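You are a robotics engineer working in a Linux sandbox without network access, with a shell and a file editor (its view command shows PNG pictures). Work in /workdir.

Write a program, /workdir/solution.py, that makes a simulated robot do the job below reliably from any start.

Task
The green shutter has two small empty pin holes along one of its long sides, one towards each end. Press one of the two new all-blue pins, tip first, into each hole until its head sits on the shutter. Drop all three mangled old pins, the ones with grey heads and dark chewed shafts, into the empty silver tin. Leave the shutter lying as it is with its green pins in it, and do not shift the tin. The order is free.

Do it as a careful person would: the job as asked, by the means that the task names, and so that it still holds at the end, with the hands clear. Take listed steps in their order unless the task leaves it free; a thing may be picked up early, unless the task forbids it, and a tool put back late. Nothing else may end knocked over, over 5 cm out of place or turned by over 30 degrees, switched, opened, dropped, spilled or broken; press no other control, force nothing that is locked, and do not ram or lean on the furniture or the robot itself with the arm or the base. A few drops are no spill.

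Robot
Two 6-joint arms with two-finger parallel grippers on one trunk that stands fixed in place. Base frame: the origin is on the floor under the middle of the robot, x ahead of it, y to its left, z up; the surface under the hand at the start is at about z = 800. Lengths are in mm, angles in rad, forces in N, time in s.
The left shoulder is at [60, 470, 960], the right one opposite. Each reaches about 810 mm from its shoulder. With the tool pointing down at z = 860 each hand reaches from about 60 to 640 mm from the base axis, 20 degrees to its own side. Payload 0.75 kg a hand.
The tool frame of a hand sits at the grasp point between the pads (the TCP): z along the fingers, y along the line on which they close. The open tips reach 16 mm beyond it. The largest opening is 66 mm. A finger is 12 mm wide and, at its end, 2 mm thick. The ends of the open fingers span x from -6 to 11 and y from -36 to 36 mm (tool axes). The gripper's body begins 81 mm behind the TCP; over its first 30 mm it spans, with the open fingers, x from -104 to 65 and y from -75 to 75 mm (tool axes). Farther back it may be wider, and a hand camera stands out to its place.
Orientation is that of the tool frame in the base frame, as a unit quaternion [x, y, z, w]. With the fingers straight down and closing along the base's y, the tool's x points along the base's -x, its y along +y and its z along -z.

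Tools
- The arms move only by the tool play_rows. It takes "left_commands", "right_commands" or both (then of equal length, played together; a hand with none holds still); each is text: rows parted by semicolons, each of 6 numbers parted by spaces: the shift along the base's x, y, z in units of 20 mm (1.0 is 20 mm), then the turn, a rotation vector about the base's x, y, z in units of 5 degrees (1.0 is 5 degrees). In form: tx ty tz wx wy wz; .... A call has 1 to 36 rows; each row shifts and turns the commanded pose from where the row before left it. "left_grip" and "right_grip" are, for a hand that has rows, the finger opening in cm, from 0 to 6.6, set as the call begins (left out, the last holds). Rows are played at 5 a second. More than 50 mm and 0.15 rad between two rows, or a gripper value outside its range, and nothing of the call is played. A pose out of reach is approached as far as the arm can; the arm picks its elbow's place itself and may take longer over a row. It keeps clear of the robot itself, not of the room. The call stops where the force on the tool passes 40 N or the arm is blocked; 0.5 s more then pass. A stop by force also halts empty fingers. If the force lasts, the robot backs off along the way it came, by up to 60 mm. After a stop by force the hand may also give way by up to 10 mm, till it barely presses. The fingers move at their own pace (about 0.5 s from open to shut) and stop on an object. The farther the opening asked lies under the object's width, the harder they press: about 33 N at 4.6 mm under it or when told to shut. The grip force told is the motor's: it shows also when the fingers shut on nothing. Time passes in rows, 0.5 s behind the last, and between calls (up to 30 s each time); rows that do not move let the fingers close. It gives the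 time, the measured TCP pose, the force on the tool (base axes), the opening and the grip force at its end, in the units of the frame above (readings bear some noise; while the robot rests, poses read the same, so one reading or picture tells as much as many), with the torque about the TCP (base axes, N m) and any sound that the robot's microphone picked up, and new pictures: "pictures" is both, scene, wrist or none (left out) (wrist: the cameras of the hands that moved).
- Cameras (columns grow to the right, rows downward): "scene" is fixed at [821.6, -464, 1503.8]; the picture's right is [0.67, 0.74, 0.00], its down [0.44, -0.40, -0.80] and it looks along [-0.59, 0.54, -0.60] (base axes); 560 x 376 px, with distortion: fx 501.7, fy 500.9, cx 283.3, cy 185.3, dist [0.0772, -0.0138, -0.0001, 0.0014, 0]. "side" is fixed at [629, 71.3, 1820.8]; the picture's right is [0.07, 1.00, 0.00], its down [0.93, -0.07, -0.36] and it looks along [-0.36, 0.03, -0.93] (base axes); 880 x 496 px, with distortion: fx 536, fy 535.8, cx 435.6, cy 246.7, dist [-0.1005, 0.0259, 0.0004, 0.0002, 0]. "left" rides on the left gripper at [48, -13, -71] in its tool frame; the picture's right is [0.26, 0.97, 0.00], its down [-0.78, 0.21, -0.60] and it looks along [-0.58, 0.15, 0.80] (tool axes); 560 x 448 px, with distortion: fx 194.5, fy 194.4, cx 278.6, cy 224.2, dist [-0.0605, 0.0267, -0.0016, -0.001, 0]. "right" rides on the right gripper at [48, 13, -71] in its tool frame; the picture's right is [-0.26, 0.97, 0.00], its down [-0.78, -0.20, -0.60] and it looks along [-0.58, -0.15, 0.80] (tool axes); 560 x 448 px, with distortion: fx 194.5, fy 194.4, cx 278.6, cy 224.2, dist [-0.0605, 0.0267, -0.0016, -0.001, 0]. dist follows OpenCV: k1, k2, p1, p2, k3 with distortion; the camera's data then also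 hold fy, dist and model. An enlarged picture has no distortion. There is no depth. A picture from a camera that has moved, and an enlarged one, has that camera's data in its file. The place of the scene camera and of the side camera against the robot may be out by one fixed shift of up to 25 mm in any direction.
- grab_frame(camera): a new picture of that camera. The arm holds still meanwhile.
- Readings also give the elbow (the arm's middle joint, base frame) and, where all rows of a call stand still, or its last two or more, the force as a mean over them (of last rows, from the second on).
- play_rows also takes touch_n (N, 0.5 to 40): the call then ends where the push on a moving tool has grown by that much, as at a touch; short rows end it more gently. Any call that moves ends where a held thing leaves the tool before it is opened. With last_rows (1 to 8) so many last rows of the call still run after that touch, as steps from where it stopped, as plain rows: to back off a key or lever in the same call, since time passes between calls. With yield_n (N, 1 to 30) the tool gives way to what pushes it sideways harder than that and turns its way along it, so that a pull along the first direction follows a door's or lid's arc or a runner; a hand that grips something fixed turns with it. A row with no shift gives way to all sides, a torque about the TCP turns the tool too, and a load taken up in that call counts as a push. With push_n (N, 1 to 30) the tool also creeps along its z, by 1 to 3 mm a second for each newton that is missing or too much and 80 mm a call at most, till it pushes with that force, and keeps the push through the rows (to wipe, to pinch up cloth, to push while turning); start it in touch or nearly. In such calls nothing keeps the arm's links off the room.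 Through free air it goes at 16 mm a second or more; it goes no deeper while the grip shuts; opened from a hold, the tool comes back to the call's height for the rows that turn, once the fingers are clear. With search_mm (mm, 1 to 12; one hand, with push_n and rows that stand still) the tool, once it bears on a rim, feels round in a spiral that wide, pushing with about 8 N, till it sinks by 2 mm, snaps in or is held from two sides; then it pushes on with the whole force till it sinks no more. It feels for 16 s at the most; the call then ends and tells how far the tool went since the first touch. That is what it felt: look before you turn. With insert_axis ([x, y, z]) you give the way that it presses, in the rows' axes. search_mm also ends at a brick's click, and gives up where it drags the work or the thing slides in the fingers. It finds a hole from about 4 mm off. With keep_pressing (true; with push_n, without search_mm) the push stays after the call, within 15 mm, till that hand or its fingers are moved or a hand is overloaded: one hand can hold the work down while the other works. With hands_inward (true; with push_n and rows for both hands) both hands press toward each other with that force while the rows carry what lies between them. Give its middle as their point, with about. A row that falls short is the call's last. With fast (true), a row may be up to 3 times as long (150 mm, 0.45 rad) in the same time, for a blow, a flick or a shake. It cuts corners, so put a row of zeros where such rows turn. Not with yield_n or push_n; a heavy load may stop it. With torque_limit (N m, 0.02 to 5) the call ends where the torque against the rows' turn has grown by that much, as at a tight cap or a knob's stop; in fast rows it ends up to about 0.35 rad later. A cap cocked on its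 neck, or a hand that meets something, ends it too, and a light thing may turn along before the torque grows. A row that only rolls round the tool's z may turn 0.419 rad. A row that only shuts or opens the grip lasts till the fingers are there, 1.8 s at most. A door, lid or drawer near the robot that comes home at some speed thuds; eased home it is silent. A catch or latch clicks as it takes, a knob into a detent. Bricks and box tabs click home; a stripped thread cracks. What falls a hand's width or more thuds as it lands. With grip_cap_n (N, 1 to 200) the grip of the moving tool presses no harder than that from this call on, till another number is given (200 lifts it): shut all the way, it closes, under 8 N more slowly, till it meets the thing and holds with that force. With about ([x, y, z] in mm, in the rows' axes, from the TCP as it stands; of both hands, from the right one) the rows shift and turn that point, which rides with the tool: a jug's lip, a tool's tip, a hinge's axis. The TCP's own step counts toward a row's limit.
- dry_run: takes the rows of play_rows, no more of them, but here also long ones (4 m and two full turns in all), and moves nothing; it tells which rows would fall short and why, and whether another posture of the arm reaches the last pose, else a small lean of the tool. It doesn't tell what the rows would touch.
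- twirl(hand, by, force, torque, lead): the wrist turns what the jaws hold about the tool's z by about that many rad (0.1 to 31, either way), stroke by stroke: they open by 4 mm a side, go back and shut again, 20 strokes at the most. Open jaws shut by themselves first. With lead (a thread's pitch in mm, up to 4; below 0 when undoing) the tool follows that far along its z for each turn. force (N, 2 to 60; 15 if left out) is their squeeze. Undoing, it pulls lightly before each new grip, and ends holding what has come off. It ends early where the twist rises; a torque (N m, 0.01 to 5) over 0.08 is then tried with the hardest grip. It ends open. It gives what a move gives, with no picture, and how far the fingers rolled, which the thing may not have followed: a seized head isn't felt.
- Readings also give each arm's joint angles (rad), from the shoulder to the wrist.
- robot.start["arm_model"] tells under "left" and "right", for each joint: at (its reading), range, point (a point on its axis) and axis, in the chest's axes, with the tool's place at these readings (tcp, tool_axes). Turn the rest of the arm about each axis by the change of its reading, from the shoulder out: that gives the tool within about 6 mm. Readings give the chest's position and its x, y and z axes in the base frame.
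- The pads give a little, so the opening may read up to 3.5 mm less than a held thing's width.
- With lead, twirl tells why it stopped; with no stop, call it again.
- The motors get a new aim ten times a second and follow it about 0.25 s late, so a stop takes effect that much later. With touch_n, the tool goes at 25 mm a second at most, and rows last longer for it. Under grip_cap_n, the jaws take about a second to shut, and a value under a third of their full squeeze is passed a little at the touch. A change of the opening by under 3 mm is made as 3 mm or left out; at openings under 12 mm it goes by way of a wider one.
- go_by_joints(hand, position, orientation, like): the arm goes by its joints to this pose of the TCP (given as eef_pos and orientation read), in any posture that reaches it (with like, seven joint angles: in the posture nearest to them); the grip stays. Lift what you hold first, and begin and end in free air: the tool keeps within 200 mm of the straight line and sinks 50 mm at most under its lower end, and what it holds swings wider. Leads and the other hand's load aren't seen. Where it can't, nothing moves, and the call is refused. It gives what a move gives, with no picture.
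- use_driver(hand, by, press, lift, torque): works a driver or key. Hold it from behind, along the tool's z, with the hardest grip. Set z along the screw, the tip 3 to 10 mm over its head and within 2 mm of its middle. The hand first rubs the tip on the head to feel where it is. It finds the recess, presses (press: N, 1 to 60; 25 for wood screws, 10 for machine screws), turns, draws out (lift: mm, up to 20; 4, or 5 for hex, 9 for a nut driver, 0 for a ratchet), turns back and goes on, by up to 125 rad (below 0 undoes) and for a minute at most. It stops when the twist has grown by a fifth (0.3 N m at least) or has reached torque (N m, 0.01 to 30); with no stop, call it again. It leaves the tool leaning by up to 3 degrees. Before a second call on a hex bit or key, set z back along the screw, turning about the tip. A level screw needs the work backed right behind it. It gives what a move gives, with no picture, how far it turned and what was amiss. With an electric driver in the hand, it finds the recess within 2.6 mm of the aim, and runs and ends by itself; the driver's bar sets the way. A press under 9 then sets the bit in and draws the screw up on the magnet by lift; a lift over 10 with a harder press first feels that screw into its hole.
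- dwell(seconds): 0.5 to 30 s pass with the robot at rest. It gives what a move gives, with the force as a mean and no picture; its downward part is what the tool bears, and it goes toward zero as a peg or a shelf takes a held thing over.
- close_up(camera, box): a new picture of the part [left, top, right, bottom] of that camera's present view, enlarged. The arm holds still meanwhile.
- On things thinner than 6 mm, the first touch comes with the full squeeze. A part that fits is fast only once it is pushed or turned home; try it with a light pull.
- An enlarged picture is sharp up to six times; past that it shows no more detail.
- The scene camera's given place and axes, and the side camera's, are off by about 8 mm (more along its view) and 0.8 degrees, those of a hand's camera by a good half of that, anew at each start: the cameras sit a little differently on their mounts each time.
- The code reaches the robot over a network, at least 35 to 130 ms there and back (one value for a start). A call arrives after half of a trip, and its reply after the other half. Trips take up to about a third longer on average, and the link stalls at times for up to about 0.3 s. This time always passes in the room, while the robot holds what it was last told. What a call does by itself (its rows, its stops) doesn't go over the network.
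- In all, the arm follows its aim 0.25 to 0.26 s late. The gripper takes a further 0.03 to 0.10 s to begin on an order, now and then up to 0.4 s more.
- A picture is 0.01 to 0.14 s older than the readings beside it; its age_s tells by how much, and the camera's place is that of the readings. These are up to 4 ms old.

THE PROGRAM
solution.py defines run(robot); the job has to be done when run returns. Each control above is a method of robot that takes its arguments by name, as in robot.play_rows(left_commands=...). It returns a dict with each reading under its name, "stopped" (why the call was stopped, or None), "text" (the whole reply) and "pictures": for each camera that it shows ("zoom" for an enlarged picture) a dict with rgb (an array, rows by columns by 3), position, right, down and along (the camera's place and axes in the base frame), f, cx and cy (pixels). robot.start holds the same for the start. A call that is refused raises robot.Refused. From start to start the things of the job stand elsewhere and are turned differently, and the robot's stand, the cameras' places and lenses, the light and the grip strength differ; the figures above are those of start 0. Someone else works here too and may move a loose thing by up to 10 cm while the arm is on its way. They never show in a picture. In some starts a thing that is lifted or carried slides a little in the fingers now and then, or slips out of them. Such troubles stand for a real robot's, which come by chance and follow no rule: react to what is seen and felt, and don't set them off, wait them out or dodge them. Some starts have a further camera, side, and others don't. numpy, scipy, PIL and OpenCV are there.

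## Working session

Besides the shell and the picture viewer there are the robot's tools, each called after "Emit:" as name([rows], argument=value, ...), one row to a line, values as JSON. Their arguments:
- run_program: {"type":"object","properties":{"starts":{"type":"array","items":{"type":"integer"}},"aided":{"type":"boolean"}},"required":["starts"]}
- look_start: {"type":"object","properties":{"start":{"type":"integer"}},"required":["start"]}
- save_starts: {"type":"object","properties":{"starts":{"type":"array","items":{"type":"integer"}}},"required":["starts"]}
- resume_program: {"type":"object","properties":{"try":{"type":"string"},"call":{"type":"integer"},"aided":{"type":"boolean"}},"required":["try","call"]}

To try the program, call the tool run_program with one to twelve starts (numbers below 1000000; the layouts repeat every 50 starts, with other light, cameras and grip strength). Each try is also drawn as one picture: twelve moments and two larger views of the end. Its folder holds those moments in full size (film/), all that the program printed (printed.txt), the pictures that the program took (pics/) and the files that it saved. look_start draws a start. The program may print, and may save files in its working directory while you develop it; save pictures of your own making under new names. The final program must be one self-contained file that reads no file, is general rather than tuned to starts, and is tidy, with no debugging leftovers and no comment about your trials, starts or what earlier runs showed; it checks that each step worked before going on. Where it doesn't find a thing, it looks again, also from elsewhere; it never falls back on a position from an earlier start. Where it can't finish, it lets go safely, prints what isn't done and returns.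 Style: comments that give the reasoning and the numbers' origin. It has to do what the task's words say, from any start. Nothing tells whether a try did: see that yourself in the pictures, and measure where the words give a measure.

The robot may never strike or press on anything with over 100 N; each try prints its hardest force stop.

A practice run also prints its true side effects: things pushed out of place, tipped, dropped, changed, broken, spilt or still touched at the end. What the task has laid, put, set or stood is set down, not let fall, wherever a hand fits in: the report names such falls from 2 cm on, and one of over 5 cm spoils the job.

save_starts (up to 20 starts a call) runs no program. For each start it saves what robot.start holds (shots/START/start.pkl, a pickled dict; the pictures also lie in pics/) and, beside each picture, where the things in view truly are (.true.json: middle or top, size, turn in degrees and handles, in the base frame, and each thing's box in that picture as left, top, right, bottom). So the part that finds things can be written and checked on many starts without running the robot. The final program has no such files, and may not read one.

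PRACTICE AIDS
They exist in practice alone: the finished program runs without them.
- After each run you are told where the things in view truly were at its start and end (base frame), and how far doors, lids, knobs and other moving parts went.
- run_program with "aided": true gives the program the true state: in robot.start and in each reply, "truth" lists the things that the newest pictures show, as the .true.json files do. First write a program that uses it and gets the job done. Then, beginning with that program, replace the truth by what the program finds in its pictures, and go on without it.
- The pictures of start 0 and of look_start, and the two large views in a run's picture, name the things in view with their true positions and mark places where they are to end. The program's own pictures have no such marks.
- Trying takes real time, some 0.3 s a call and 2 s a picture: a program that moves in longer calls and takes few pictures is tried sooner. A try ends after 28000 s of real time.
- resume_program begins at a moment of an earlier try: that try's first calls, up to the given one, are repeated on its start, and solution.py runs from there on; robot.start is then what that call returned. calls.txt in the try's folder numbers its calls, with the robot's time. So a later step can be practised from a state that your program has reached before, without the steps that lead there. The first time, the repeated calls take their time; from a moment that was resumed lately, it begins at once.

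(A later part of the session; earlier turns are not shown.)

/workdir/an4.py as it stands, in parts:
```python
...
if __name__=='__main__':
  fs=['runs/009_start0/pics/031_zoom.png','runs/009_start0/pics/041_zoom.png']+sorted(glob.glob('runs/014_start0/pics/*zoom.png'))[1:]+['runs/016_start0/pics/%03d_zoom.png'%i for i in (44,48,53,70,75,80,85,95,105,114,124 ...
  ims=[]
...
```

Emit:
run_program(starts=[30,31,32,33,34,35,36,37,38,39])

```text
start 30: the program ran to its end; ended at 591 s after 439 calls; force stops 0; side effects: none; picture: runs/031_start30/film.png
truly, at the start (base frame, mm): green shutter middle [600.0, 100.0, 876.0], turned 0.0 degrees; mangled pin middle [311.0, -6.0, 806.0], turned 0.0 degrees; scrap tin middle [312.0, 146.0, 837.0], turned 7.0 degrees; mangled pin middle [309.0, 334.0, 806.0], turned 0.0 degrees; mangled pin middle [310.0, -106.0, 806.0], turned 1.0 degrees; new shutter pin middle [310.0, 494.0, 807.0], turned -179.0 degrees; new shutter pin middle [310.0, -294.0, 807.0], turned 1.0 degrees; pine batten middle [600.0, 600.0, 832.0], turned -90.0 degrees
truly, at the end (base frame, mm): green shutter middle [600.0, 100.0, 876.0], turned 0.0 degrees; mangled pin middle [324.0, 128.0, 815.0], turned 131.0 degrees; scrap tin middle [312.0, 146.0, 837.0], turned 7.0 degrees; mangled pin middle [305.0, 140.0, 810.0], turned -160.0 degrees; mangled pin middle [326.0, 161.0, 815.0], turned -144.0 degrees; new shutter pin middle [433.0, 645.0, 855.0], turned -114.0 degrees; new shutter pin middle [432.0, -445.0, 855.0], turned -26.0 degrees; pine batten middle [600.0, 600.0, 832.0], turned -90.0 degrees
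truly, parts that move: top oak drawer slides from 0 (shut) to 396 (open) mm: 0 at the start, 0 to 0 on the way, 0 at the end; second oak drawer slides from 0 (shut) to 396 (open) mm: 0 at the start, 0 to 0 on the way, 0 at the end; left cupboard door turns from 0 (shut) to 100 (open) degrees: 0 at the start, 0 to 0 on the way, 0 at the end; right cupboard door turns from 0 (shut) to 100 (open) degrees: 0 at the start, 0 to 0 on the way, 0 at the end

start 31: the program ran to its end; ended at 494 s after 356 calls; force stops 0; side effects: none; picture: runs/031_start31/film.png
truly, at the start (base frame, mm): green shutter middle [600.0, 100.0, 876.0], turned 0.0 degrees; mangled pin middle [311.0, -6.0, 806.0], turned 0.0 degrees; scrap tin middle [298.0, 190.0, 837.0], turned -99.0 degrees; mangled pin middle [309.0, 334.0, 806.0], turned 0.0 degrees; mangled pin middle [310.0, -106.0, 806.0], turned 1.0 degrees; new shutter pin middle [310.0, -294.0, 807.0], turned 1.0 degrees; new shutter pin middle [310.0, 494.0, 807.0], turned -179.0 degrees
truly, at the end (base frame, mm): green shutter middle [600.0, 100.0, 876.0], turned 0.0 degrees; mangled pin middle [306.0, 207.0, 810.0], turned 58.0 degrees; scrap tin middle [298.0, 190.0, 837.0], turned -98.0 degrees; mangled pin middle [286.0, 168.0, 810.0], turned 55.0 degrees; mangled pin middle [313.0, 195.0, 829.0], turned -28.0 degrees; new shutter pin middle [433.0, 645.0, 855.0], turned -118.0 degrees; new shutter pin middle [434.0, -445.0, 855.0], turned -28.0 degrees; pine batten middle [600.0, 600.0, 832.0], turned -90.0 degrees
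truly, parts that move: top oak drawer slides from 0 (shut) to 396 (open) mm: 0 at the start, 0 to 0 on the way, 0 at the end; second oak drawer slides from 0 (shut) to 396 (open) mm: 0 at the start, 0 to 0 on the way, 0 at the end; left cupboard door turns from 0 (shut) to 100 (open) degrees: 0 at the start, 0 to 0 on the way, 0 at the end; right cupboard door turns from 0 (shut) to 100 (open) degrees: 0 at the start, 0 to 0 on the way, 0 at the end

start 32: the program ran to its end; ended at 565 s after 437 calls; force stops 0; side effects: none; picture: runs/031_start32/film.png
truly, at the start (base frame, mm): green shutter middle [600.0, 100.0, 876.0], turned 0.0 degrees; mangled pin middle [311.0, -6.0, 806.0], turned 0.0 degrees; scrap tin middle [312.0, 187.0, 837.0], turned 131.0 degrees; mangled pin middle [309.0, 334.0, 806.0], turned 0.0 degrees; mangled pin middle [310.0, -106.0, 806.0], turned 1.0 degrees; new shutter pin middle [310.0, -294.0, 807.0], turned 1.0 degrees; new shutter pin middle [310.0, 494.0, 807.0], turned -179.0 degrees
truly, at the end (base frame, mm): green shutter middle [601.0, 101.0, 876.0], turned 0.0 degrees; mangled pin middle [331.0, 200.0, 810.0], turned 42.0 degrees; scrap tin middle [312.0, 187.0, 837.0], turned 131.0 degrees; mangled pin middle [312.0, 165.0, 810.0], turned 63.0 degrees; mangled pin middle [315.0, 197.0, 810.0], turned 60.0 degrees; new shutter pin middle [432.0, 645.0, 855.0], turned -151.0 degrees; new shutter pin middle [435.0, -445.0, 855.0], turned -22.0 degrees; pine batten middle [600.0, 600.0, 832.0], turned -90.0 degrees
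truly, parts that move: top oak drawer slides from 0 (shut) to 396 (open) mm: 0 at the start, 0 to 0 on the way, 0 at the end; second oak drawer slides from 0 (shut) to 396 (open) mm: 0 at the start, 0 to 0 on the way, 0 at the end; left cupboard door turns from 0 (shut) to 100 (open) degrees: 0 at the start, 0 to 0 on the way, 0 at the end; right cupboard door turns from 0 (shut) to 100 (open) degrees: 0 at the start, 0 to 0 on the way, 0 at the end

start 33: the program ran to its end; ended at 675 s after 513 calls; force stops 0; side effects: none; picture: runs/031_start33/film.png
truly, at the start (base frame, mm): green shutter middle [600.0, 50.0, 876.0], turned 0.0 degrees; mangled pin middle [311.0, -56.0, 806.0], turned 0.0 degrees; scrap tin middle [341.0, 79.0, 837.0], turned 4.0 degrees; mangled pin middle [309.0, 284.0, 806.0], turned 0.0 degrees; mangled pin middle [310.0, -156.0, 806.0], turned 1.0 degrees; new shutter pin middle [310.0, -344.0, 807.0], turned 1.0 degrees; new shutter pin middle [310.0, 444.0, 807.0], turned -179.0 degrees
truly, at the end (base frame, mm): green shutter middle [600.0, 50.0, 876.0], turned 0.0 degrees; mangled pin middle [360.0, 65.0, 815.0], turned 155.0 degrees; scrap tin middle [341.0, 79.0, 837.0], turned 4.0 degrees; mangled pin middle [343.0, 76.0, 810.0], turned -134.0 degrees; mangled pin middle [338.0, 71.0, 816.0], turned 163.0 degrees; new shutter pin middle [433.0, 595.0, 855.0], turned -113.0 degrees; new shutter pin middle [432.0, -495.0, 855.0], turned -22.0 degrees; pine batten middle [600.0, 550.0, 832.0], turned -90.0 degrees; pine batten middle [600.0, -450.0, 832.0], turned -90.0 degrees
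truly, parts that move: top oak drawer slides from 0 (shut) to 396 (open) mm: 0 at the start, 0 to 0 on the way, 0 at the end; second oak drawer slides from 0 (shut) to 396 (open) mm: 0 at the start, 0 to 0 on the way, 0 at the end; left cupboard door turns from 0 (shut) to 100 (open) degrees: 0 at the start, 0 to 0 on the way, 0 at the end; right cupboard door turns from 0 (shut) to 100 (open) degrees: 0 at the start, 0 to 0 on the way, 0 at the end

start 34: the program ran to its end; ended at 517 s after 364 calls; force stops 0; side effects: none; picture: runs/031_start34/film.png
truly, at the start (base frame, mm): green shutter middle [600.0, 50.0, 876.0], turned 0.0 degrees; mangled pin middle [311.0, -56.0, 806.0], turned 0.0 degrees; scrap tin middle [325.0, 121.0, 837.0], turned 122.0 degrees; mangled pin middle [309.0, 284.0, 806.0], turned 0.0 degrees; mangled pin middle [310.0, -156.0, 806.0], turned 1.0 degrees; new shutter pin middle [310.0, 444.0, 807.0], turned -179.0 degrees; new shutter pin middle [310.0, -344.0, 807.0], turned 1.0 degrees
truly, at the end (base frame, mm): green shutter middle [600.0, 50.0, 876.0], turned 0.0 degrees; mangled pin middle [314.0, 116.0, 816.0], turned 26.0 degrees; scrap tin middle [325.0, 121.0, 837.0], turned 122.0 degrees; mangled pin middle [329.0, 113.0, 810.0], turned -147.0 degrees; mangled pin middle [342.0, 110.0, 816.0], turned -13.0 degrees; new shutter pin middle [432.0, 595.0, 855.0], turned -64.0 degrees; new shutter pin middle [433.0, -495.0, 855.0], turned -25.0 degrees; pine batten middle [600.0, 550.0, 832.0], turned -90.0 degrees; pine batten middle [600.0, -450.0, 832.0], turned -90.0 degrees
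truly, parts that move: top oak drawer slides from 0 (shut) to 396 (open) mm: 0 at the start, 0 to 0 on the way, 0 at the end; second oak drawer slides from 0 (shut) to 396 (open) mm: 0 at the start, 0 to 0 on the way, 0 at the end; left cupboard door turns from 0 (shut) to 100 (open) degrees: 0 at the start, 0 to 0 on the way, 0 at the end; right cupboard door turns from 0 (shut) to 100 (open) degrees: 0 at the start, 0 to 0 on the way, 0 at the end

start 35: the program ran to its end; ended at 515 s after 377 calls; force stops 0; side effects: none; picture: runs/031_start35/film.png
truly, at the start (base frame, mm): green shutter middle [600.0, 50.0, 876.0], turned 0.0 degrees; mangled pin middle [311.0, -56.0, 806.0], turned 0.0 degrees; scrap tin middle [312.0, 162.0, 837.0], turned 23.0 degrees; mangled pin middle [309.0, 284.0, 806.0], turned 0.0 degrees; mangled pin middle [310.0, -156.0, 806.0], turned 1.0 degrees; new shutter pin middle [310.0, -344.0, 807.0], turned 1.0 degrees; new shutter pin middle [310.0, 444.0, 807.0], turned -179.0 degrees
truly, at the end (base frame, mm): green shutter middle [599.0, 50.0, 876.0], turned 0.0 degrees; mangled pin middle [301.0, 155.0, 814.0], turned 9.0 degrees; scrap tin middle [312.0, 162.0, 837.0], turned 23.0 degrees; mangled pin middle [316.0, 161.0, 810.0], turned -140.0 degrees; mangled pin middle [334.0, 156.0, 814.0], turned 176.0 degrees; new shutter pin middle [433.0, 595.0, 855.0], turned -112.0 degrees; new shutter pin middle [431.0, -495.0, 855.0], turned 20.0 degrees; pine batten middle [600.0, 550.0, 832.0], turned -90.0 degrees; pine batten middle [600.0, -450.0, 832.0], turned -90.0 degrees
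truly, parts that move: top oak drawer slides from 0 (shut) to 396 (open) mm: 0 at the start, 0 to 0 on the way, 0 at the end; second oak drawer slides from 0 (shut) to 396 (open) mm: 0 at the start, 0 to 0 on the way, 0 at the end; left cupboard door turns from 0 (shut) to 100 (open) degrees: 0 at the start, 0 to 0 on the way, 0 at the end; right cupboard door turns from 0 (shut) to 100 (open) degrees: 0 at the start, 0 to 0 on the way, 0 at the end

start 36: the program ran to its end; ended at 581 s after 419 calls; force stops 0; side effects: none; picture: runs/031_start36/film.png
truly, at the start (base frame, mm): green shutter middle [600.0, 100.0, 876.0], turned 0.0 degrees; mangled pin middle [311.0, -6.0, 806.0], turned 0.0 degrees; scrap tin middle [303.0, 221.0, 837.0], turned 97.0 degrees; mangled pin middle [309.0, 334.0, 806.0], turned 0.0 degrees; mangled pin middle [310.0, -106.0, 806.0], turned 1.0 degrees; new shutter pin middle [310.0, -294.0, 807.0], turned 1.0 degrees; new shutter pin middle [310.0, 494.0, 807.0], turned -179.0 degrees
truly, at the end (base frame, mm): green shutter middle [599.0, 100.0, 876.0], turned 0.0 degrees; mangled pin middle [300.0, 210.0, 810.0], turned -138.0 degrees; scrap tin middle [303.0, 221.0, 837.0], turned 97.0 degrees; mangled pin middle [297.0, 198.0, 810.0], turned 64.0 degrees; mangled pin middle [314.0, 223.0, 810.0], turned -125.0 degrees; new shutter pin middle [432.0, 645.0, 855.0], turned -116.0 degrees; new shutter pin middle [431.0, -445.0, 855.0], turned -21.0 degrees; pine batten middle [600.0, 600.0, 832.0], turned -90.0 degrees
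truly, parts that move: top oak drawer slides from 0 (shut) to 396 (open) mm: 0 at the start, 0 to 0 on the way, 0 at the end; second oak drawer slides from 0 (shut) to 396 (open) mm: 0 at the start, 0 to 0 on the way, 0 at the end; left cupboard door turns from 0 (shut) to 100 (open) degrees: 0 at the start, 0 to 0 on the way, 0 at the end; right cupboard door turns from 0 (shut) to 100 (open) degrees: 0 at the start, 0 to 0 on the way, 0 at the end

start 37: the program ran to its end; ended at 614 s after 464 calls; force stops 0; side effects: none; picture: runs/031_start37/film.png
truly, at the start (base frame, mm): green shutter middle [650.0, 150.0, 876.0], turned 0.0 degrees; mangled pin middle [361.0, 44.0, 806.0], turned 0.0 degrees; scrap tin middle [381.0, 194.0, 837.0], turned 177.0 degrees; mangled pin middle [359.0, 384.0, 806.0], turned 0.0 degrees; mangled pin middle [360.0, -56.0, 806.0], turned 1.0 degrees; new shutter pin middle [360.0, -244.0, 807.0], turned 1.0 degrees; new shutter pin middle [360.0, 544.0, 807.0], turned -179.0 degrees
truly, at the end (base frame, mm): green shutter middle [651.0, 151.0, 876.0], turned 0.0 degrees; mangled pin middle [373.0, 174.0, 810.0], turned 82.0 degrees; scrap tin middle [381.0, 194.0, 837.0], turned 177.0 degrees; mangled pin middle [390.0, 204.0, 810.0], turned -140.0 degrees; mangled pin middle [386.0, 187.0, 810.0], turned -129.0 degrees; new shutter pin middle [483.0, 695.0, 855.0], turned -109.0 degrees; new shutter pin middle [485.0, -395.0, 855.0], turned -25.0 degrees
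truly, parts that move: top oak drawer slides from 0 (shut) to 396 (open) mm: 0 at the start, 0 to 0 on the way, 0 at the end; second oak drawer slides from 0 (shut) to 396 (open) mm: 0 at the start, 0 to 0 on the way, 0 at the end; left cupboard door turns from 0 (shut) to 100 (open) degrees: 0 at the start, 0 to 0 on the way, 0 at the end; right cupboard door turns from 0 (shut) to 100 (open) degrees: 0 at the start, 0 to 0 on the way, 0 at the end

start 38: the program ran to its end; ended at 546 s after 381 calls; force stops 0; side effects: none; picture: runs/031_start38/film.png
truly, at the start (base frame, mm): green shutter middle [600.0, 100.0, 876.0], turned 0.0 degrees; mangled pin middle [311.0, -6.0, 806.0], turned 0.0 degrees; scrap tin middle [341.0, 146.0, 837.0], turned 89.0 degrees; mangled pin middle [309.0, 334.0, 806.0], turned 0.0 degrees; mangled pin middle [310.0, -106.0, 806.0], turned 1.0 degrees; new shutter pin middle [310.0, -294.0, 807.0], turned 1.0 degrees; new shutter pin middle [310.0, 494.0, 807.0], turned -179.0 degrees
truly, at the end (base frame, mm): green shutter middle [600.0, 100.0, 876.0], turned 0.0 degrees; mangled pin middle [326.0, 144.0, 817.0], turned -12.0 degrees; scrap tin middle [341.0, 146.0, 837.0], turned 89.0 degrees; mangled pin middle [328.0, 128.0, 810.0], turned 55.0 degrees; mangled pin middle [351.0, 158.0, 830.0], turned -12.0 degrees; new shutter pin middle [433.0, 644.0, 855.0], turned -110.0 degrees; new shutter pin middle [433.0, -446.0, 855.0], turned -24.0 degrees; pine batten middle [600.0, 600.0, 832.0], turned -90.0 degrees
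truly, parts that move: top oak drawer slides from 0 (shut) to 396 (open) mm: 0 at the start, 0 to 0 on the way, 0 at the end; second oak drawer slides from 0 (shut) to 396 (open) mm: 0 at the start, 0 to 0 on the way, 0 at the end; left cupboard door turns from 0 (shut) to 100 (open) degrees: 0 at the start, 0 to 0 on the way, 0 at the end; right cupboard door turns from 0 (shut) to 100 (open) degrees: 0 at the start, 0 to 0 on the way, 0 at the end

start 39: the program ran to its end; ended at 653 s after 482 calls; force stops 0; side effects: none; picture: runs/031_start39/film.png
truly, at the start (base frame, mm): green shutter middle [600.0, 100.0, 876.0], turned 0.0 degrees; mangled pin middle [311.0, -6.0, 806.0], turned 0.0 degrees; scrap tin middle [313.0, 152.0, 837.0], turned 36.0 degrees; mangled pin middle [309.0, 334.0, 806.0], turned 0.0 degrees; mangled pin middle [310.0, -106.0, 806.0], turned 1.0 degrees; new shutter pin middle [310.0, -294.0, 807.0], turned 1.0 degrees; new shutter pin middle [310.0, 494.0, 807.0], turned -179.0 degrees
truly, at the end (base frame, mm): green shutter middle [599.0, 100.0, 876.0], turned 0.0 degrees; mangled pin middle [318.0, 156.0, 817.0], turned 91.0 degrees; scrap tin middle [313.0, 152.0, 837.0], turned 36.0 degrees; mangled pin middle [310.0, 142.0, 810.0], turned 42.0 degrees; mangled pin middle [328.0, 145.0, 818.0], turned 153.0 degrees; new shutter pin middle [433.0, 644.0, 855.0], turned -113.0 degrees; new shutter pin middle [431.0, -446.0, 855.0], turned -23.0 degrees; pine batten middle [600.0, 600.0, 832.0], turned -90.0 degrees
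truly, parts that move: top oak drawer slides from 0 (shut) to 396 (open) mm: 0 at the start, 0 to 0 on the way, 0 at the end; second oak drawer slides from 0 (shut) to 396 (open) mm: 0 at the start, 0 to 0 on the way, 0 at the end; left cupboard door turns from 0 (shut) to 100 (open) degrees: 0 at the start, 0 to 0 on the way, 0 at the end; right cupboard door turns from 0 (shut) to 100 (open) degrees: 0 at the start, 0 to 0 on the way, 0 at the end
Setback: pin not there
```

View /workdir/runs/031_start39/film.png

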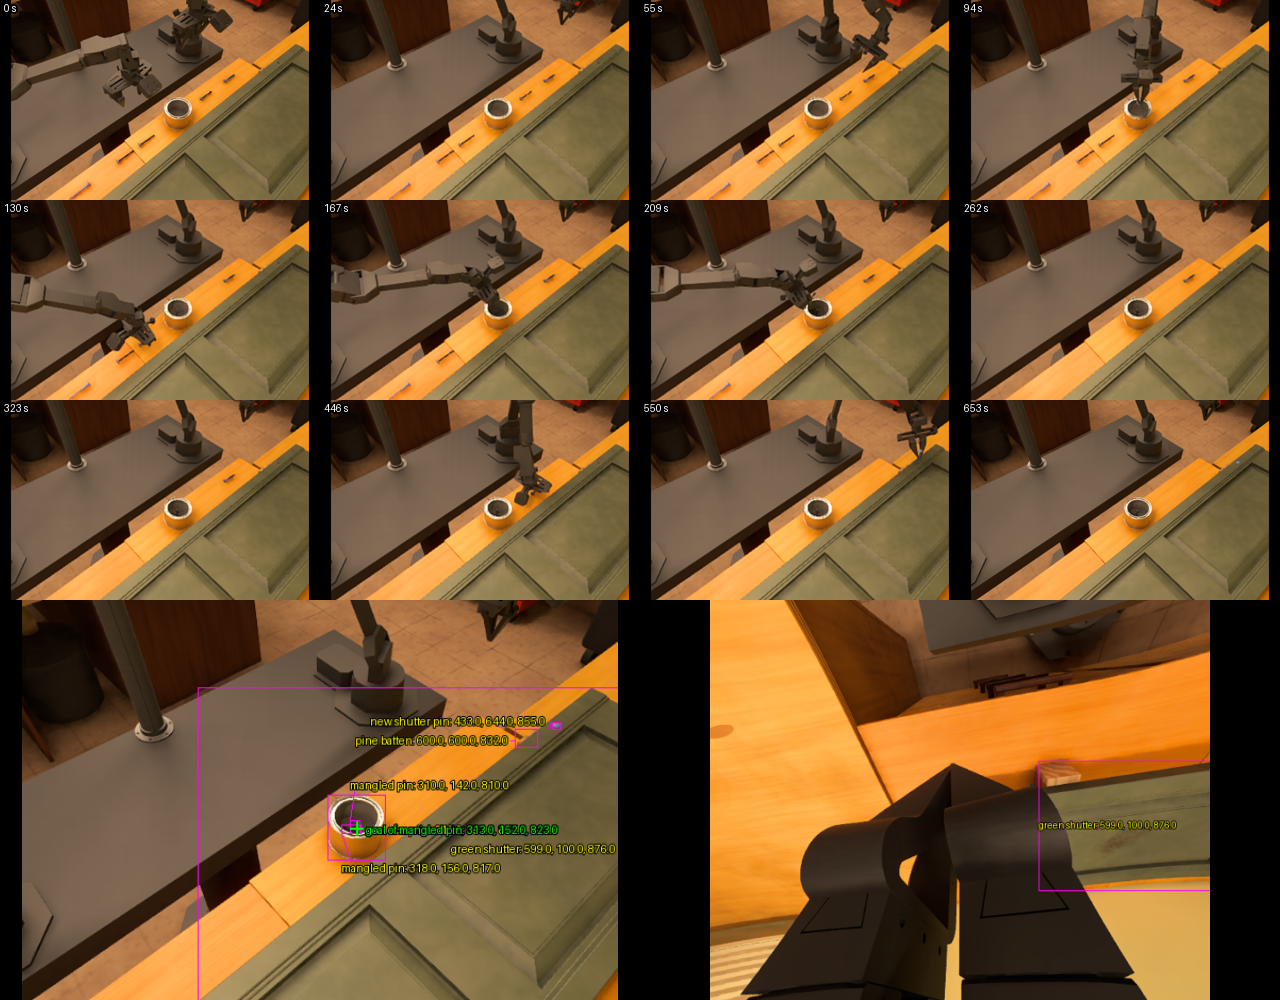

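```bash
cd /workdir; ls runs/031_start39/pics | wc -l; ls runs/031_start39/pics | tr '\n' ' ' | sed 's/_zoom.png//g; s/[0-9]*_zoom.json//g' | cut -c1-700; echo; grep close_up runs/031_start39/calls.txt | awk '{printf "%s@%d ",$1,$2}' | cut -c1-900
```

```text
142
000_left.json 000_left.png 000_right.json 000_right.png 000_scene.json 000_scene.png 000_side.json 000_side.png  006  008  010  011  014  015  020  022  025  026  028  029  032  033  037  038  040  041  044  046  072  083  089  091  117  125  127  157  166  168  197  198  199  201  215  222  224  234  250  253  279  281  283  337  339  367  368  369  371  388  396  398  407  414  444  452  460  465  475  487  489  519  520  522  523  527  528 

4@13 6@14 8@16 9@16 11@19 12@19 16@27 18@28 20@29 21@29 23@33 24@33 26@37 27@37 30@44 31@44 33@49 34@49 36@55 38@57 59@89 68@107 72@122 74@124 96@158 103@172 105@174 131@209 139@223 141@225 167@262 168@262 169@262 171@263 184@278 191@285 193@287 202@296 217@321 219@323 243@361 245@363 247@364 298@430 300@432 326@469 327@470 328@470 330@472 347@491 354@498 356@500 365@509 372@516 401@546 408@553 416@561 421@565 431@575 442@594 444@596 473@633 474@633 476@638 477@638 480@648 481@648 
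```

```bash
cd /workdir && cmp solution.py final_v1.py && echo same && wc -l solution.py && ls runs | tail -5 && ls runs/031_start39 runs/031_start39/pics | head -150
```

```text
same
1375 solution.py
031_start35
031_start36
031_start37
031_start38
031_start39
runs/031_start39:
calls.txt
film
film.png
pics
printed.txt
solution.py

runs/031_start39/pics:
000_left.json
000_left.png
000_right.json
000_right.png
000_scene.json
000_scene.png
000_side.json
000_side.png
006_zoom.json
006_zoom.png
008_zoom.json
008_zoom.png
010_zoom.json
010_zoom.png
011_zoom.json
011_zoom.png
014_zoom.json
014_zoom.png
015_zoom.json
015_zoom.png
020_zoom.json
020_zoom.png
022_zoom.json
022_zoom.png
025_zoom.json
025_zoom.png
026_zoom.json
026_zoom.png
028_zoom.json
028_zoom.png
029_zoom.json
029_zoom.png
032_zoom.json
032_zoom.png
033_zoom.json
033_zoom.png
037_zoom.json
037_zoom.png
038_zoom.json
038_zoom.png
040_zoom.json
040_zoom.png
041_zoom.json
041_zoom.png
044_zoom.json
044_zoom.png
046_zoom.json
046_zoom.png
072_zoom.json
072_zoom.png
083_zoom.json
083_zoom.png
089_zoom.json
089_zoom.png
091_zoom.json
091_zoom.png
117_zoom.json
117_zoom.png
125_zoom.json
125_zoom.png
127_zoom.json
127_zoom.png
157_zoom.json
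157_zoom.png
166_zoom.json
166_zoom.png
168_zoom.json
168_zoom.png
197_zoom.json
197_zoom.png
198_zoom.json
198_zoom.png
199_zoom.json
199_zoom.png
201_zoom.json
201_zoom.png
215_zoom.json
215_zoom.png
222_zoom.json
222_zoom.png
224_zoom.json
224_zoom.png
234_zoom.json
234_zoom.png
250_zoom.json
250_zoom.png
253_zoom.json
253_zoom.png
279_zoom.json
279_zoom.png
281_zoom.json
281_zoom.png
283_zoom.json
283_zoom.png
337_zoom.json
337_zoom.png
339_zoom.json
339_zoom.png
367_zoom.json
367_zoom.png
368_zoom.json
368_zoom.png
369_zoom.json
369_zoom.png
371_zoom.json
371_zoom.png
388_zoom.json
388_zoom.png
396_zoom.json
396_zoom.png
398_zoom.json
398_zoom.png
407_zoom.json
407_zoom.png
414_zoom.json
414_zoom.png
444_zoom.json
444_zoom.png
452_zoom.json
452_zoom.png
460_zoom.json
460_zoom.png
465_zoom.json
465_zoom.png
475_zoom.json
475_zoom.png
487_zoom.json
487_zoom.png
489_zoom.json
489_zoom.png
519_zoom.json
519_zoom.png
520_zoom.json
520_zoom.png
522_zoom.json
522_zoom.png
523_zoom.json
523_zoom.png
527_zoom.json
527_zoom.png
528_zoom.json
```

```bash
cd /workdir && sed -n 1,420p solution.py
```

```text
"""Drop the three old pins into the tin and press the two new ones into the shutter.

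Everything is found with the hand cameras. The arms' readings are off by millimetres and
degrees, so each thing is measured again from close by, in the posture that will work on
it, and by its known size; heights are felt. Lengths are in mm, angles in rad.
"""
from dataclasses import dataclass, replace

import cv2
import numpy as np
from scipy import ndimage, optimize
from scipy.spatial.transform import Rotation

X, Y, Z = np.eye(3)
DEG = np.pi / 180

# The worktop's height is given; the rest are the parts' own measures, which serve as scales.
TABLE = 800.0
SHUTTER_TOP = TABLE + 89        # 25 thick, on battens of 64
HOLE_RADIUS = 4.2
HOLE_TO_EDGE = 20.0
TIN_TOP = TABLE + 74
TIN_INNER, TIN_OUTER = 42.0, 53.0   # radii of the rim
PIN_LENGTH = 76.0
HEAD_RADIUS, HEAD_HEIGHT = 9.0, 4.5
PIN_SLOPE = 4 * DEG             # a lying pin rests on its head's rim and on its tip

# The hand, in tool axes; the tips reach 16 mm beyond the TCP.
FINGERTIP = np.array([0, 0, 16.0])
PAD = np.array([0, 0, 11.5])    # where a pin that was taken off a flat top crosses the pads


class Setback(Exception):
    """A step did not work; the hand is free to try again."""


# ---------------------------------------------------------------- geometry

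def unit(v):
    return np.asarray(v, float) / np.linalg.norm(v)


def level(v):
    """The horizontal part of a vector."""
    return np.asarray(v, float) * [1, 1, 0]


def compass(angle):
    return np.array([np.cos(angle), np.sin(angle), 0])


def bearing(v):
    return np.arctan2(v[1], v[0])


def turn(vector):
    return cv2.Rodrigues(np.asarray(vector, float))[0]


def rotvec(matrix):
    return Rotation.from_matrix(matrix).as_rotvec()


def leaning(side, lean):
    """Tool axes with the camera towards `side` and the fingers swung that way by `lean`."""
    x = np.cos(lean) * side + np.sin(lean) * Z
    z = np.sin(lean) * side - np.cos(lean) * Z
    return np.column_stack([x, np.cross(z, x), z])


class Chain:
    """Kinematics of one arm, from the robot's own model: a turning shoulder, two pitch joints
    and a ball wrist."""

    def __init__(self, model, chest, chest_axes):
        self.used = [j for j, (low, high) in enumerate(model["range"]) if high > low]
        self.at = np.array(model["at"])[self.used]
        self.limits = np.array(model["range"])[self.used]
        self.points = np.array(model["point"])[self.used] @ chest_axes + chest
        self.axes = np.array([unit(model["axis"][j]) for j in self.used]) @ chest_axes
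        self.tcp = np.array(model["tcp"]) @ chest_axes + chest
        self.tool = turn(rotvec((np.array(model["tool_axes"]) @ chest_axes).T))
        self.shoulder = self.points[1]

    def forward(self, q):
        """Position, axes and Jacobian of the tool."""
        R, t, joints = np.eye(3), np.zeros(3), []
        for axis, point, angle in zip(self.axes, self.points, q - self.at):
            axis, point = R @ axis, R @ point + t
            step = turn(axis * angle)
            R, t = step @ R, step @ (t - point) + point
            joints.append((axis, point))
        p = R @ self.tcp + t
        axes, points = np.transpose(joints, (1, 0, 2))
        return p, R @ self.tool, np.hstack([np.cross(axes, p - points), axes]).T

    def inverse(self, p, R, spare=0.0):
        """Joint angles, elbow up, that stay `spare` clear of limits and of the straight wrist;
        None if there are none. The elbow keeps three times as far from straight: at a bend of
        0.4 rad the joints' friction alone reads nearly as the 40 N that stop a move."""
        s, e, w = self.points[[1, 2, 4]]
        a = self.axes
        goal = p + R @ self.tool.T @ (w - self.tcp) - s
        upper, fore = np.linalg.norm(e - s), np.linalg.norm(w - e)
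        bend, bend_at = [(v @ v - upper ** 2 - fore ** 2) / (2 * upper * fore) for v in (goal, w - s)]
        if not -1 < bend < np.cos(0.1 + 3 * spare):
            return None
        d = np.zeros(6)
        d[0] = a[0, 2] * (bearing(goal) - bearing(w - s))
        d[2] = np.arccos(bend) - np.arccos(bend_at)
        d[1] = np.arcsin(unit(e - s + turn(a[2] * d[2]) @ (w - e))[2]) - np.arcsin(unit(goal)[2])
        rest = (turn(a[0] * d[0]) @ turn(a[1] * d[1]) @ turn(a[2] * d[2])).T @ R @ self.tool.T
        d[4] = np.arccos(np.clip(a[3] @ rest @ a[5], -1, 1)) - self.at[4]
        before, after = np.cross(a[3], turn(a[4] * d[4]) @ a[5]), np.cross(a[3], rest @ a[5])
        d[3] = np.arctan2(np.cross(before, after) @ a[3], before @ after)
        d[5] = rotvec((turn(a[3] * d[3]) @ turn(a[4] * d[4])).T @ rest) @ a[5]
        q = (self.at + d + np.pi) % (2 * np.pi) - np.pi
        inside = np.all((q > self.limits[:, 0] + spare / 2) & (q < self.limits[:, 1] - spare / 2))
        return q if inside and q[4] > 0.1 + spare else None


class View:
    """A picture of a hand's camera, with the place of the camera and of the fingers."""

    def __init__(self, picture, arm):
        self.rgb = picture["rgb"].astype(np.float32)
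        self.position, self.axes = arm.point(arm.eye), arm.eye_axes @ arm.R.T
        self.p, self.R, self.gap = arm.p, arm.R, arm.gap
        self.focal = np.array([picture["f"], picture.get("fy", picture["f"])])
        self.centre = np.array([picture["cx"], picture["cy"]])

    def pixel(self, points):
        d = (np.asarray(points) - self.position) @ self.axes.T
        return d[..., :2] / np.maximum(d[..., 2:], 1e-3) * self.focal + self.centre

    def rays(self, pixels):
        d = ((np.asarray(pixels) - self.centre) / self.focal) @ self.axes[:2] + self.axes[2]
        return d / np.linalg.norm(d, axis=-1, keepdims=True)

    def onto(self, points, origin, normal=Z):
        """Where the lines of sight to these points meet a plane."""
        d = np.asarray(points) - self.position
        return self.position + d * ((origin - self.position) @ normal / (d @ normal))[..., None]

    def hidden(self, points):
        """Which points the gripper may cover: all that lie behind the fingertips' upper corners,
        but for the slot between the fingers."""
        at = (self.onto(points, self.p + self.R @ FINGERTIP, self.R[:, 2]) - self.p) @ self.R
        aside = np.abs(at[..., 1]) - self.gap / 2
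        ahead = (np.asarray(points) - self.position) @ self.R[:, 2] > 0
        return ~ahead | (at[..., 0] < -25) | ((aside > -2.5) & (at[..., 0] < 8.5))

    def sample(self, points, blur=0.7):
        """Colours at a grid of points, and which of the points are in the picture."""
        uv = self.pixel(points).astype(np.float32)
        smooth = cv2.GaussianBlur(self.rgb, (0, 0), blur)
        colours = cv2.remap(smooth, uv, None, cv2.INTER_LINEAR, borderMode=cv2.BORDER_REPLICATE)
        return colours, np.all((uv >= 0) & (uv <= np.array(self.rgb.shape[1::-1]) - 1), axis=-1)


def grid(origin, first, second, along_first, along_second):
    return origin + along_first[:, None, None] * first + along_second[None, :, None] * second


# ---------------------------------------------------------------- seeing

@dataclass(eq=False)
class Pin:
    """A lying pin: `middle` is on its axis, `way` runs level from head to tip."""
    middle: np.ndarray
    way: np.ndarray
    new: bool
    floor: float        # height of what it lies on
    distance: float     # from the camera that saw it
    tries: int = 0

    def at(self, from_head):
        """The point of the axis that far from the top of the head."""
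        return self.middle + (from_head - PIN_LENGTH / 2) * (self.way - np.tan(PIN_SLOPE) * Z)


class Plan:
    """A picture redrawn from straight above for one height, `cell` mm to a pixel."""

    def __init__(self, view, middle, radius, cell=1.0):
        ticks = np.arange(-radius, radius + cell / 2, cell)
        self.view, self.cell = view, cell
        self.points = grid(middle, X, Y, ticks, ticks)
        self.rgb, self.seen = view.sample(self.points)
        self.seen &= ~view.hidden(self.points)

    def blur(self, image, mm):
        return cv2.GaussianBlur(image.astype(np.float32), (0, 0), mm / self.cell)

    def ground(self, mm):
        """The colours with everything narrower than about half of `mm` taken out."""
        return cv2.medianBlur(self.rgb.astype(np.uint8), int(mm / self.cell) | 1).astype(np.float32) + 1

    def coolness(self):
        """How much of the ground's excess of red over blue each colour lacks: 0.6 and more on a
        pin, under 0.4 in a shadow, on wood and paint alike and whatever the exposure."""
        ground = self.ground(35)
        return 1 - (self.rgb[..., 0] - self.rgb[..., 2]) / np.maximum(ground[..., 0] - ground[..., 2], 1)

    def index(self, points):
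        return (np.asarray(points)[..., :2] - self.points[0, 0, :2]) / self.cell

    def read(self, image, points):
        """Values of an image of this plan at points in its plane; 0 beyond it."""
        return ndimage.map_coordinates(image, np.moveaxis(self.index(points), -1, 0), order=1)


BLUE = 0.85     # parts a new pin from the shutter


def blueness(rgb):
    """Blue over green: about 1.1 on a new pin, 0.7 on an old one and 0.6 on the shutter's paint."""
    return rgb[..., 2] / (rgb[..., 1] + 4)


def olive(rgb):
    """The shutter's paint has nearly as much green as red; wood and floor have far less."""
    return (rgb[..., 1] > 0.72 * rgb[..., 0]) & (rgb[..., 2] < 0.9 * rgb[..., 1])


def find_pins(view, middle, radius, floor, least=0.38):
    """The pins that lie on a flat top: a bar with a wider head, and clear ground all round.
    They score 0.5 to 0.7, seams and corners about 0.3 at most."""
    plan = Plan(view, level(middle) + (floor + HEAD_RADIUS - 1) * Z, radius)
    ground = plan.ground(35)
    cool = np.clip(plan.blur(plan.coolness(), 1.1), 0, 0.7) * plan.seen
    warm = ground[..., 2] < 0.7 * ground[..., 0] - 5
    ground_fits = warm & (olive(ground) if floor > TABLE else ground[..., 2] < 0.7 * ground[..., 1])
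    places = plan.points[(cool > 0.4) & ground_fits & (np.indices(cool.shape).sum(axis=0) % 2 == 0)]
    # Probes as (distance from the head's top, offset to the side).
    shaft, head = [(s, 0) for s in range(12, 68, 6)], [(3, -6), (3, 6)]
    clear = [(s, y) for s in (18, 30, 42, 54, 66) for y in (-10, 10)] + [(-11, -5), (-11, 5), (86, 0), (90, 0)]
    probes = np.array(shaft + head + clear) - [PIN_LENGTH / 2, 0]
    around = np.where(plan.seen, cool, 0.2)
    best, ways = np.zeros(len(places)), np.zeros((len(places), 3))
    for angle in np.arange(0, 360, 4) * DEG:
        way = compass(angle)
        offsets = probes @ [way, np.cross(Z, way)]
        live = np.nonzero(plan.read(cool, places[:, None] + offsets[[0, len(shaft) - 1]]).min(axis=1) > 0.3)[0]
        on = plan.read(cool, places[live, None] + offsets[:-len(clear)])
        off = np.sort(plan.read(around, places[live, None] + offsets[-len(clear):]), axis=1)[:, -4:]
        weakest = np.minimum(on[:, :-2].min(axis=1), on[:, -2:].mean(axis=1))
        score = (weakest + on[:, -2:].min(axis=1) + on.mean(axis=1)) / 3 - off.mean(axis=1)
        better = score > best[live]
        best[live[better]], ways[live[better]] = score[better], way
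    pins = []
    while len(best) and best.max() > least:
        k = best.argmax()
        blue = np.percentile(plan.read(blueness(plan.rgb), places[k] + np.arange(-36, 25)[:, None] * ways[k]), 80)
        # Old pins are grey; gaps in the furniture and shadows on it are brown, under 0.4.
        if blue > 0.4:
            pins.append(Pin(places[k] - Z, ways[k], blue > 0.97, floor, np.linalg.norm(places[k] - view.position)))
        gaps = places - places[k]
        best[(np.abs(gaps @ ways[k]) < 45) & (np.abs(gaps @ np.cross(Z, ways[k])) < 10)] = 0
    return pins


def fit_pin(view, pin):
    """Fit the pin's outline to a close picture. Its apparent length gives its distance, so
    the result holds relative to the camera whatever the error of the arm's reading."""
    plan = Plan(view, pin.middle, 55, cell=0.4)
    gain = np.where(plan.seen, np.clip(plan.coolness() - 0.42, -0.2, 0.2), 0).astype(np.float32)
    ring = np.linspace(0, 2 * np.pi, 20, endpoint=False)
    # Convex parts as rings (distance from the head's top, radius); the ribs count by their mean width.
    parts = [[(0, 3), (2.5, HEAD_RADIUS), (HEAD_HEIGHT, HEAD_RADIUS)], [(4, 3.2), (69, 3.4), (PIN_LENGTH, 0)]]

    def moved(x):
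        scale = 1 + np.clip(x[3], -4, 4) / 60     # the reading's height is good to 10 mm
        middle = view.position + scale * (pin.middle + [x[0], x[1], 0] - view.position)
        return Pin(middle, turn(Z * x[2] / 40) @ pin.way, pin.new, pin.floor, pin.distance * scale)

    def misfit(x):
        guess = moved(x)
        circle = np.outer(np.cos(ring), Z) + np.outer(np.sin(ring), np.cross(Z, guess.way))
        mask = np.zeros(gain.shape, np.uint8)
        for part in parts:
            points = view.onto(np.vstack([guess.at(s) + r * circle for s, r in part]), pin.middle)
            corners = (plan.index(points)[:, ::-1] * 16).astype(np.int32)
            cv2.fillConvexPoly(mask, cv2.convexHull(corners), 255, cv2.LINE_AA, 4)
        return -np.sum(mask * gain)

    x = np.zeros(4)
    for size in (3, 1.5):
        simplex = x + size * np.vstack([np.zeros(4), np.eye(4)])
        x = optimize.minimize(misfit, x, method="Nelder-Mead",
                              options={"initial_simplex": simplex, "xatol": 0.1, "fatol": 1e3}).x
    return moved(x)


def find_tin(view, middle, radius):
    """Centre of the tin's rim and how clearly it shows: the rim is a band of concentric edges."""
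    plan = Plan(view, level(middle) + TIN_TOP * Z, radius)
    d_x, d_y = np.gradient(np.log(plan.blur(plan.rgb, 0.8) + 25), axis=(0, 1))
    # Edge directions as doubled angles, so that light-to-dark and dark-to-light add up.
    edges = ((d_x + 1j * d_y) ** 2).sum(axis=2)
    edges *= ndimage.binary_erosion(plan.seen, iterations=3) / (np.abs(edges) + 0.003)
    offsets = np.add.outer(np.arange(-58, 59), 1j * np.arange(-58, 59))
    band = (np.abs(offsets) > TIN_INNER - 2) & (np.abs(offsets) < TIN_OUTER + 2)
    kernel = band * np.exp(2j * np.angle(offsets)) / band.sum()
    score = sum(cv2.filter2D(part(edges), -1, part(kernel), borderType=cv2.BORDER_CONSTANT)
                for part in (np.real, np.imag))
    k = np.unravel_index(score.argmax(), score.shape)
    return plan.points[k], score[k]


def fit_tin(view, centre):
    """The rim's centre from its outer edge, where bare metal gives way to the orange worktop
    (or its mirror image in the tin's wall); the rim's apparent size gives its distance."""
    angles, radii = np.arange(0, 360, 4) * DEG, np.arange(TIN_OUTER - 10, TIN_OUTER + 10, 0.25)
    points = centre + np.array([compass(a) for a in angles])[:, None] * radii[:, None]
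    rgb, seen = view.sample(points)
    warmth = (rgb[..., 0] - rgb[..., 2]) / (rgb[..., 0] + rgb[..., 2] + 20)
    rise = ndimage.gaussian_filter1d(warmth, 3, axis=1, order=1)
    good = (seen & ~view.hidden(points)).all(axis=1) & (rise.max(axis=1) > 0.012)
    edge = points[np.arange(len(angles)), rise.argmax(axis=1)][good, :2]
    if len(edge) < 30:
        return None
    fit = optimize.least_squares(lambda x: np.linalg.norm(edge - x[:2], axis=1) - x[2],
                                 [*centre[:2], TIN_OUTER], loss="cauchy", f_scale=0.7)
    if np.sum(np.abs(fit.fun) < 1.2) < 30:
        return None
    return view.position + (np.r_[fit.x[:2], centre[2]] - view.position) * TIN_OUTER / fit.x[2]


def find_holes(view, middle, radius):
    """Empty pin holes level with `middle`, the darkest first: spots of their size with plain
    shutter all round."""
    plan = Plan(view, middle, radius)
    ground = plan.ground(25)
    shade = plan.blur(plan.rgb.sum(axis=2) / ground.sum(axis=2), 1.0)
    spots = plan.points[(shade < 0.6) & (shade == ndimage.minimum_filter(shade, 11)) & olive(ground) & plan.seen]
    circle = np.array([compass(a) for a in np.arange(0, 360, 15) * DEG])
    square = grid(np.zeros(3), X, Y, *[np.arange(-6.0, 7)] * 2).reshape(-1, 3)
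    holes = []
    for spot in spots:
        for _ in range(2):
            spot = spot + np.average(square, axis=0, weights=(plan.read(shade, spot + square) < 0.7) + 1e-6)
        inner, outer = plan.read(shade, spot + 2 * circle), plan.read(shade * plan.seen, spot + 8.5 * circle)
        if inner.max() < 0.7 and np.mean(np.abs(outer - 1) < 0.16) > 0.9:
            holes.append((inner.max() + 2 * outer.std(), spot))
    return [spot for _, spot in sorted(holes, key=lambda hole: hole[0])]


def fit_hole(view, centre):
    """Centre and normal of a hole from its outline: the cone of sight through a circle
    of known size fixes both. None if too little of the outline shows."""
    angles, radii = np.arange(0, 360, 2) * DEG, np.arange(0.5, 1.6, 0.015) * HOLE_RADIUS
    points = centre + np.array([compass(a) for a in angles])[:, None] * radii[:, None]
    rgb, seen = view.sample(points, blur=1)
    grey = rgb.mean(axis=2)
    rise = np.gradient(grey, axis=1)
    weight = np.maximum(rise - 0.4 * rise.max(axis=1, keepdims=True), 0) + 1e-9
    weight *= np.abs(np.arange(len(radii)) - rise.argmax(axis=1)[:, None]) < 12
    edge = (points * weight[..., None]).sum(axis=1) / weight.sum(axis=1)[:, None]
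    good = seen.all(axis=1) & (grey[:, 0] < 0.7 * grey[:, -1])
    good &= ~ndimage.maximum_filter1d(blueness(rgb).max(axis=1) > BLUE, 15, mode="wrap")
    if good.mean() < 0.7:
        return None
    rays = edge[good] - view.position

    def flat(tilt):
        d = rays @ turn([tilt[0], tilt[1], 0])
        return d[:, :2] / -d[:, 2:]

    first = flat([0, 0])
    fit = optimize.least_squares(lambda x: np.linalg.norm(flat(x) - x[2:4], axis=1) / x[4] - 1,
                                 [0, 0, *first.mean(axis=0), 1.41 * first.std(axis=0).mean()],
                                 loss="soft_l1", f_scale=0.02)
    if np.median(np.abs(fit.fun)) > 0.03:   # over 0.1 mm out of round: a shadow or a knot
        return None
    axes = turn([*fit.x[:2], 0])
    return view.position + axes @ np.r_[fit.x[2:4], -1] * HOLE_RADIUS / fit.x[4], axes @ Z


def find_head(view, hole):
    """Centre of the head of a pin that stands in a hole: the largest round blue patch there."""
    plan = Plan(view, hole + 3 * Z, 45, cell=0.25)
    blue = ndimage.binary_fill_holes(ndimage.binary_closing(blueness(plan.rgb) > BLUE, iterations=3)) & plan.seen
    depth = ndimage.distance_transform_edt(blue) * plan.cell
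    if depth.max() < 0.7 * HEAD_RADIUS:
        return None
    centre = plan.points[depth > 0.9 * depth.max()].mean(axis=0)
    return view.position + (centre - view.position) * HEAD_RADIUS / depth.max()


def best_match(image, template):
    """Where in an image the middle of a template fits best, in pixels from the image's middle."""
    scores = cv2.matchTemplate(image.astype(np.float32), template.astype(np.float32), cv2.TM_CCORR)
    return np.unravel_index(scores.argmax(), scores.shape) - (np.array(scores.shape) - 1) / 2


def contrast_template(inside, reach):
    """Weights that give the mean inside a shape less the mean round it."""
    return (inside & reach) / np.sum(inside & reach) - (~inside & reach) / np.sum(~inside & reach)


def find_eye(view):
    """Place of a hand's camera in tool axes, from the sight lines to the two fingertips' corners."""
    cell = 0.2
    ticks, near = np.arange(-85, 86) * cell, np.arange(-30, 31) * cell
    up, out = np.meshgrid(near, near, indexing="ij")
    # Seen from the camera, a finger runs outward and a little down from its tip's inner corner.
    finger = contrast_template((out > 0) & (up < -0.35 * np.maximum(out - 2, 0)), np.hypot(up, out) < 6)
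    across, targets = [], []
    for side in (-1, 1):
        corner = FINGERTIP + [6, side * view.gap / 2, 0]
        axes = np.array([view.R[:, 0], side * view.R[:, 1]])
        green = view.sample(grid(view.p + view.R @ corner, *axes, ticks, ticks))[0][..., 1]
        dark, bright = np.percentile(green, [8, 70])
        shift = best_match(np.clip((bright - green) / (bright - dark), 0.3, 0.7), finger) * cell
        ray = unit(view.p + view.R @ corner + shift @ axes - view.position) @ view.R
        across.append(np.eye(3) - np.outer(ray, ray))
        targets.append(across[-1] @ corner)
    eye, residue = np.linalg.lstsq(np.vstack(across), np.hstack(targets), rcond=None)[:2]
    return eye if residue[0] < 1 else None
```

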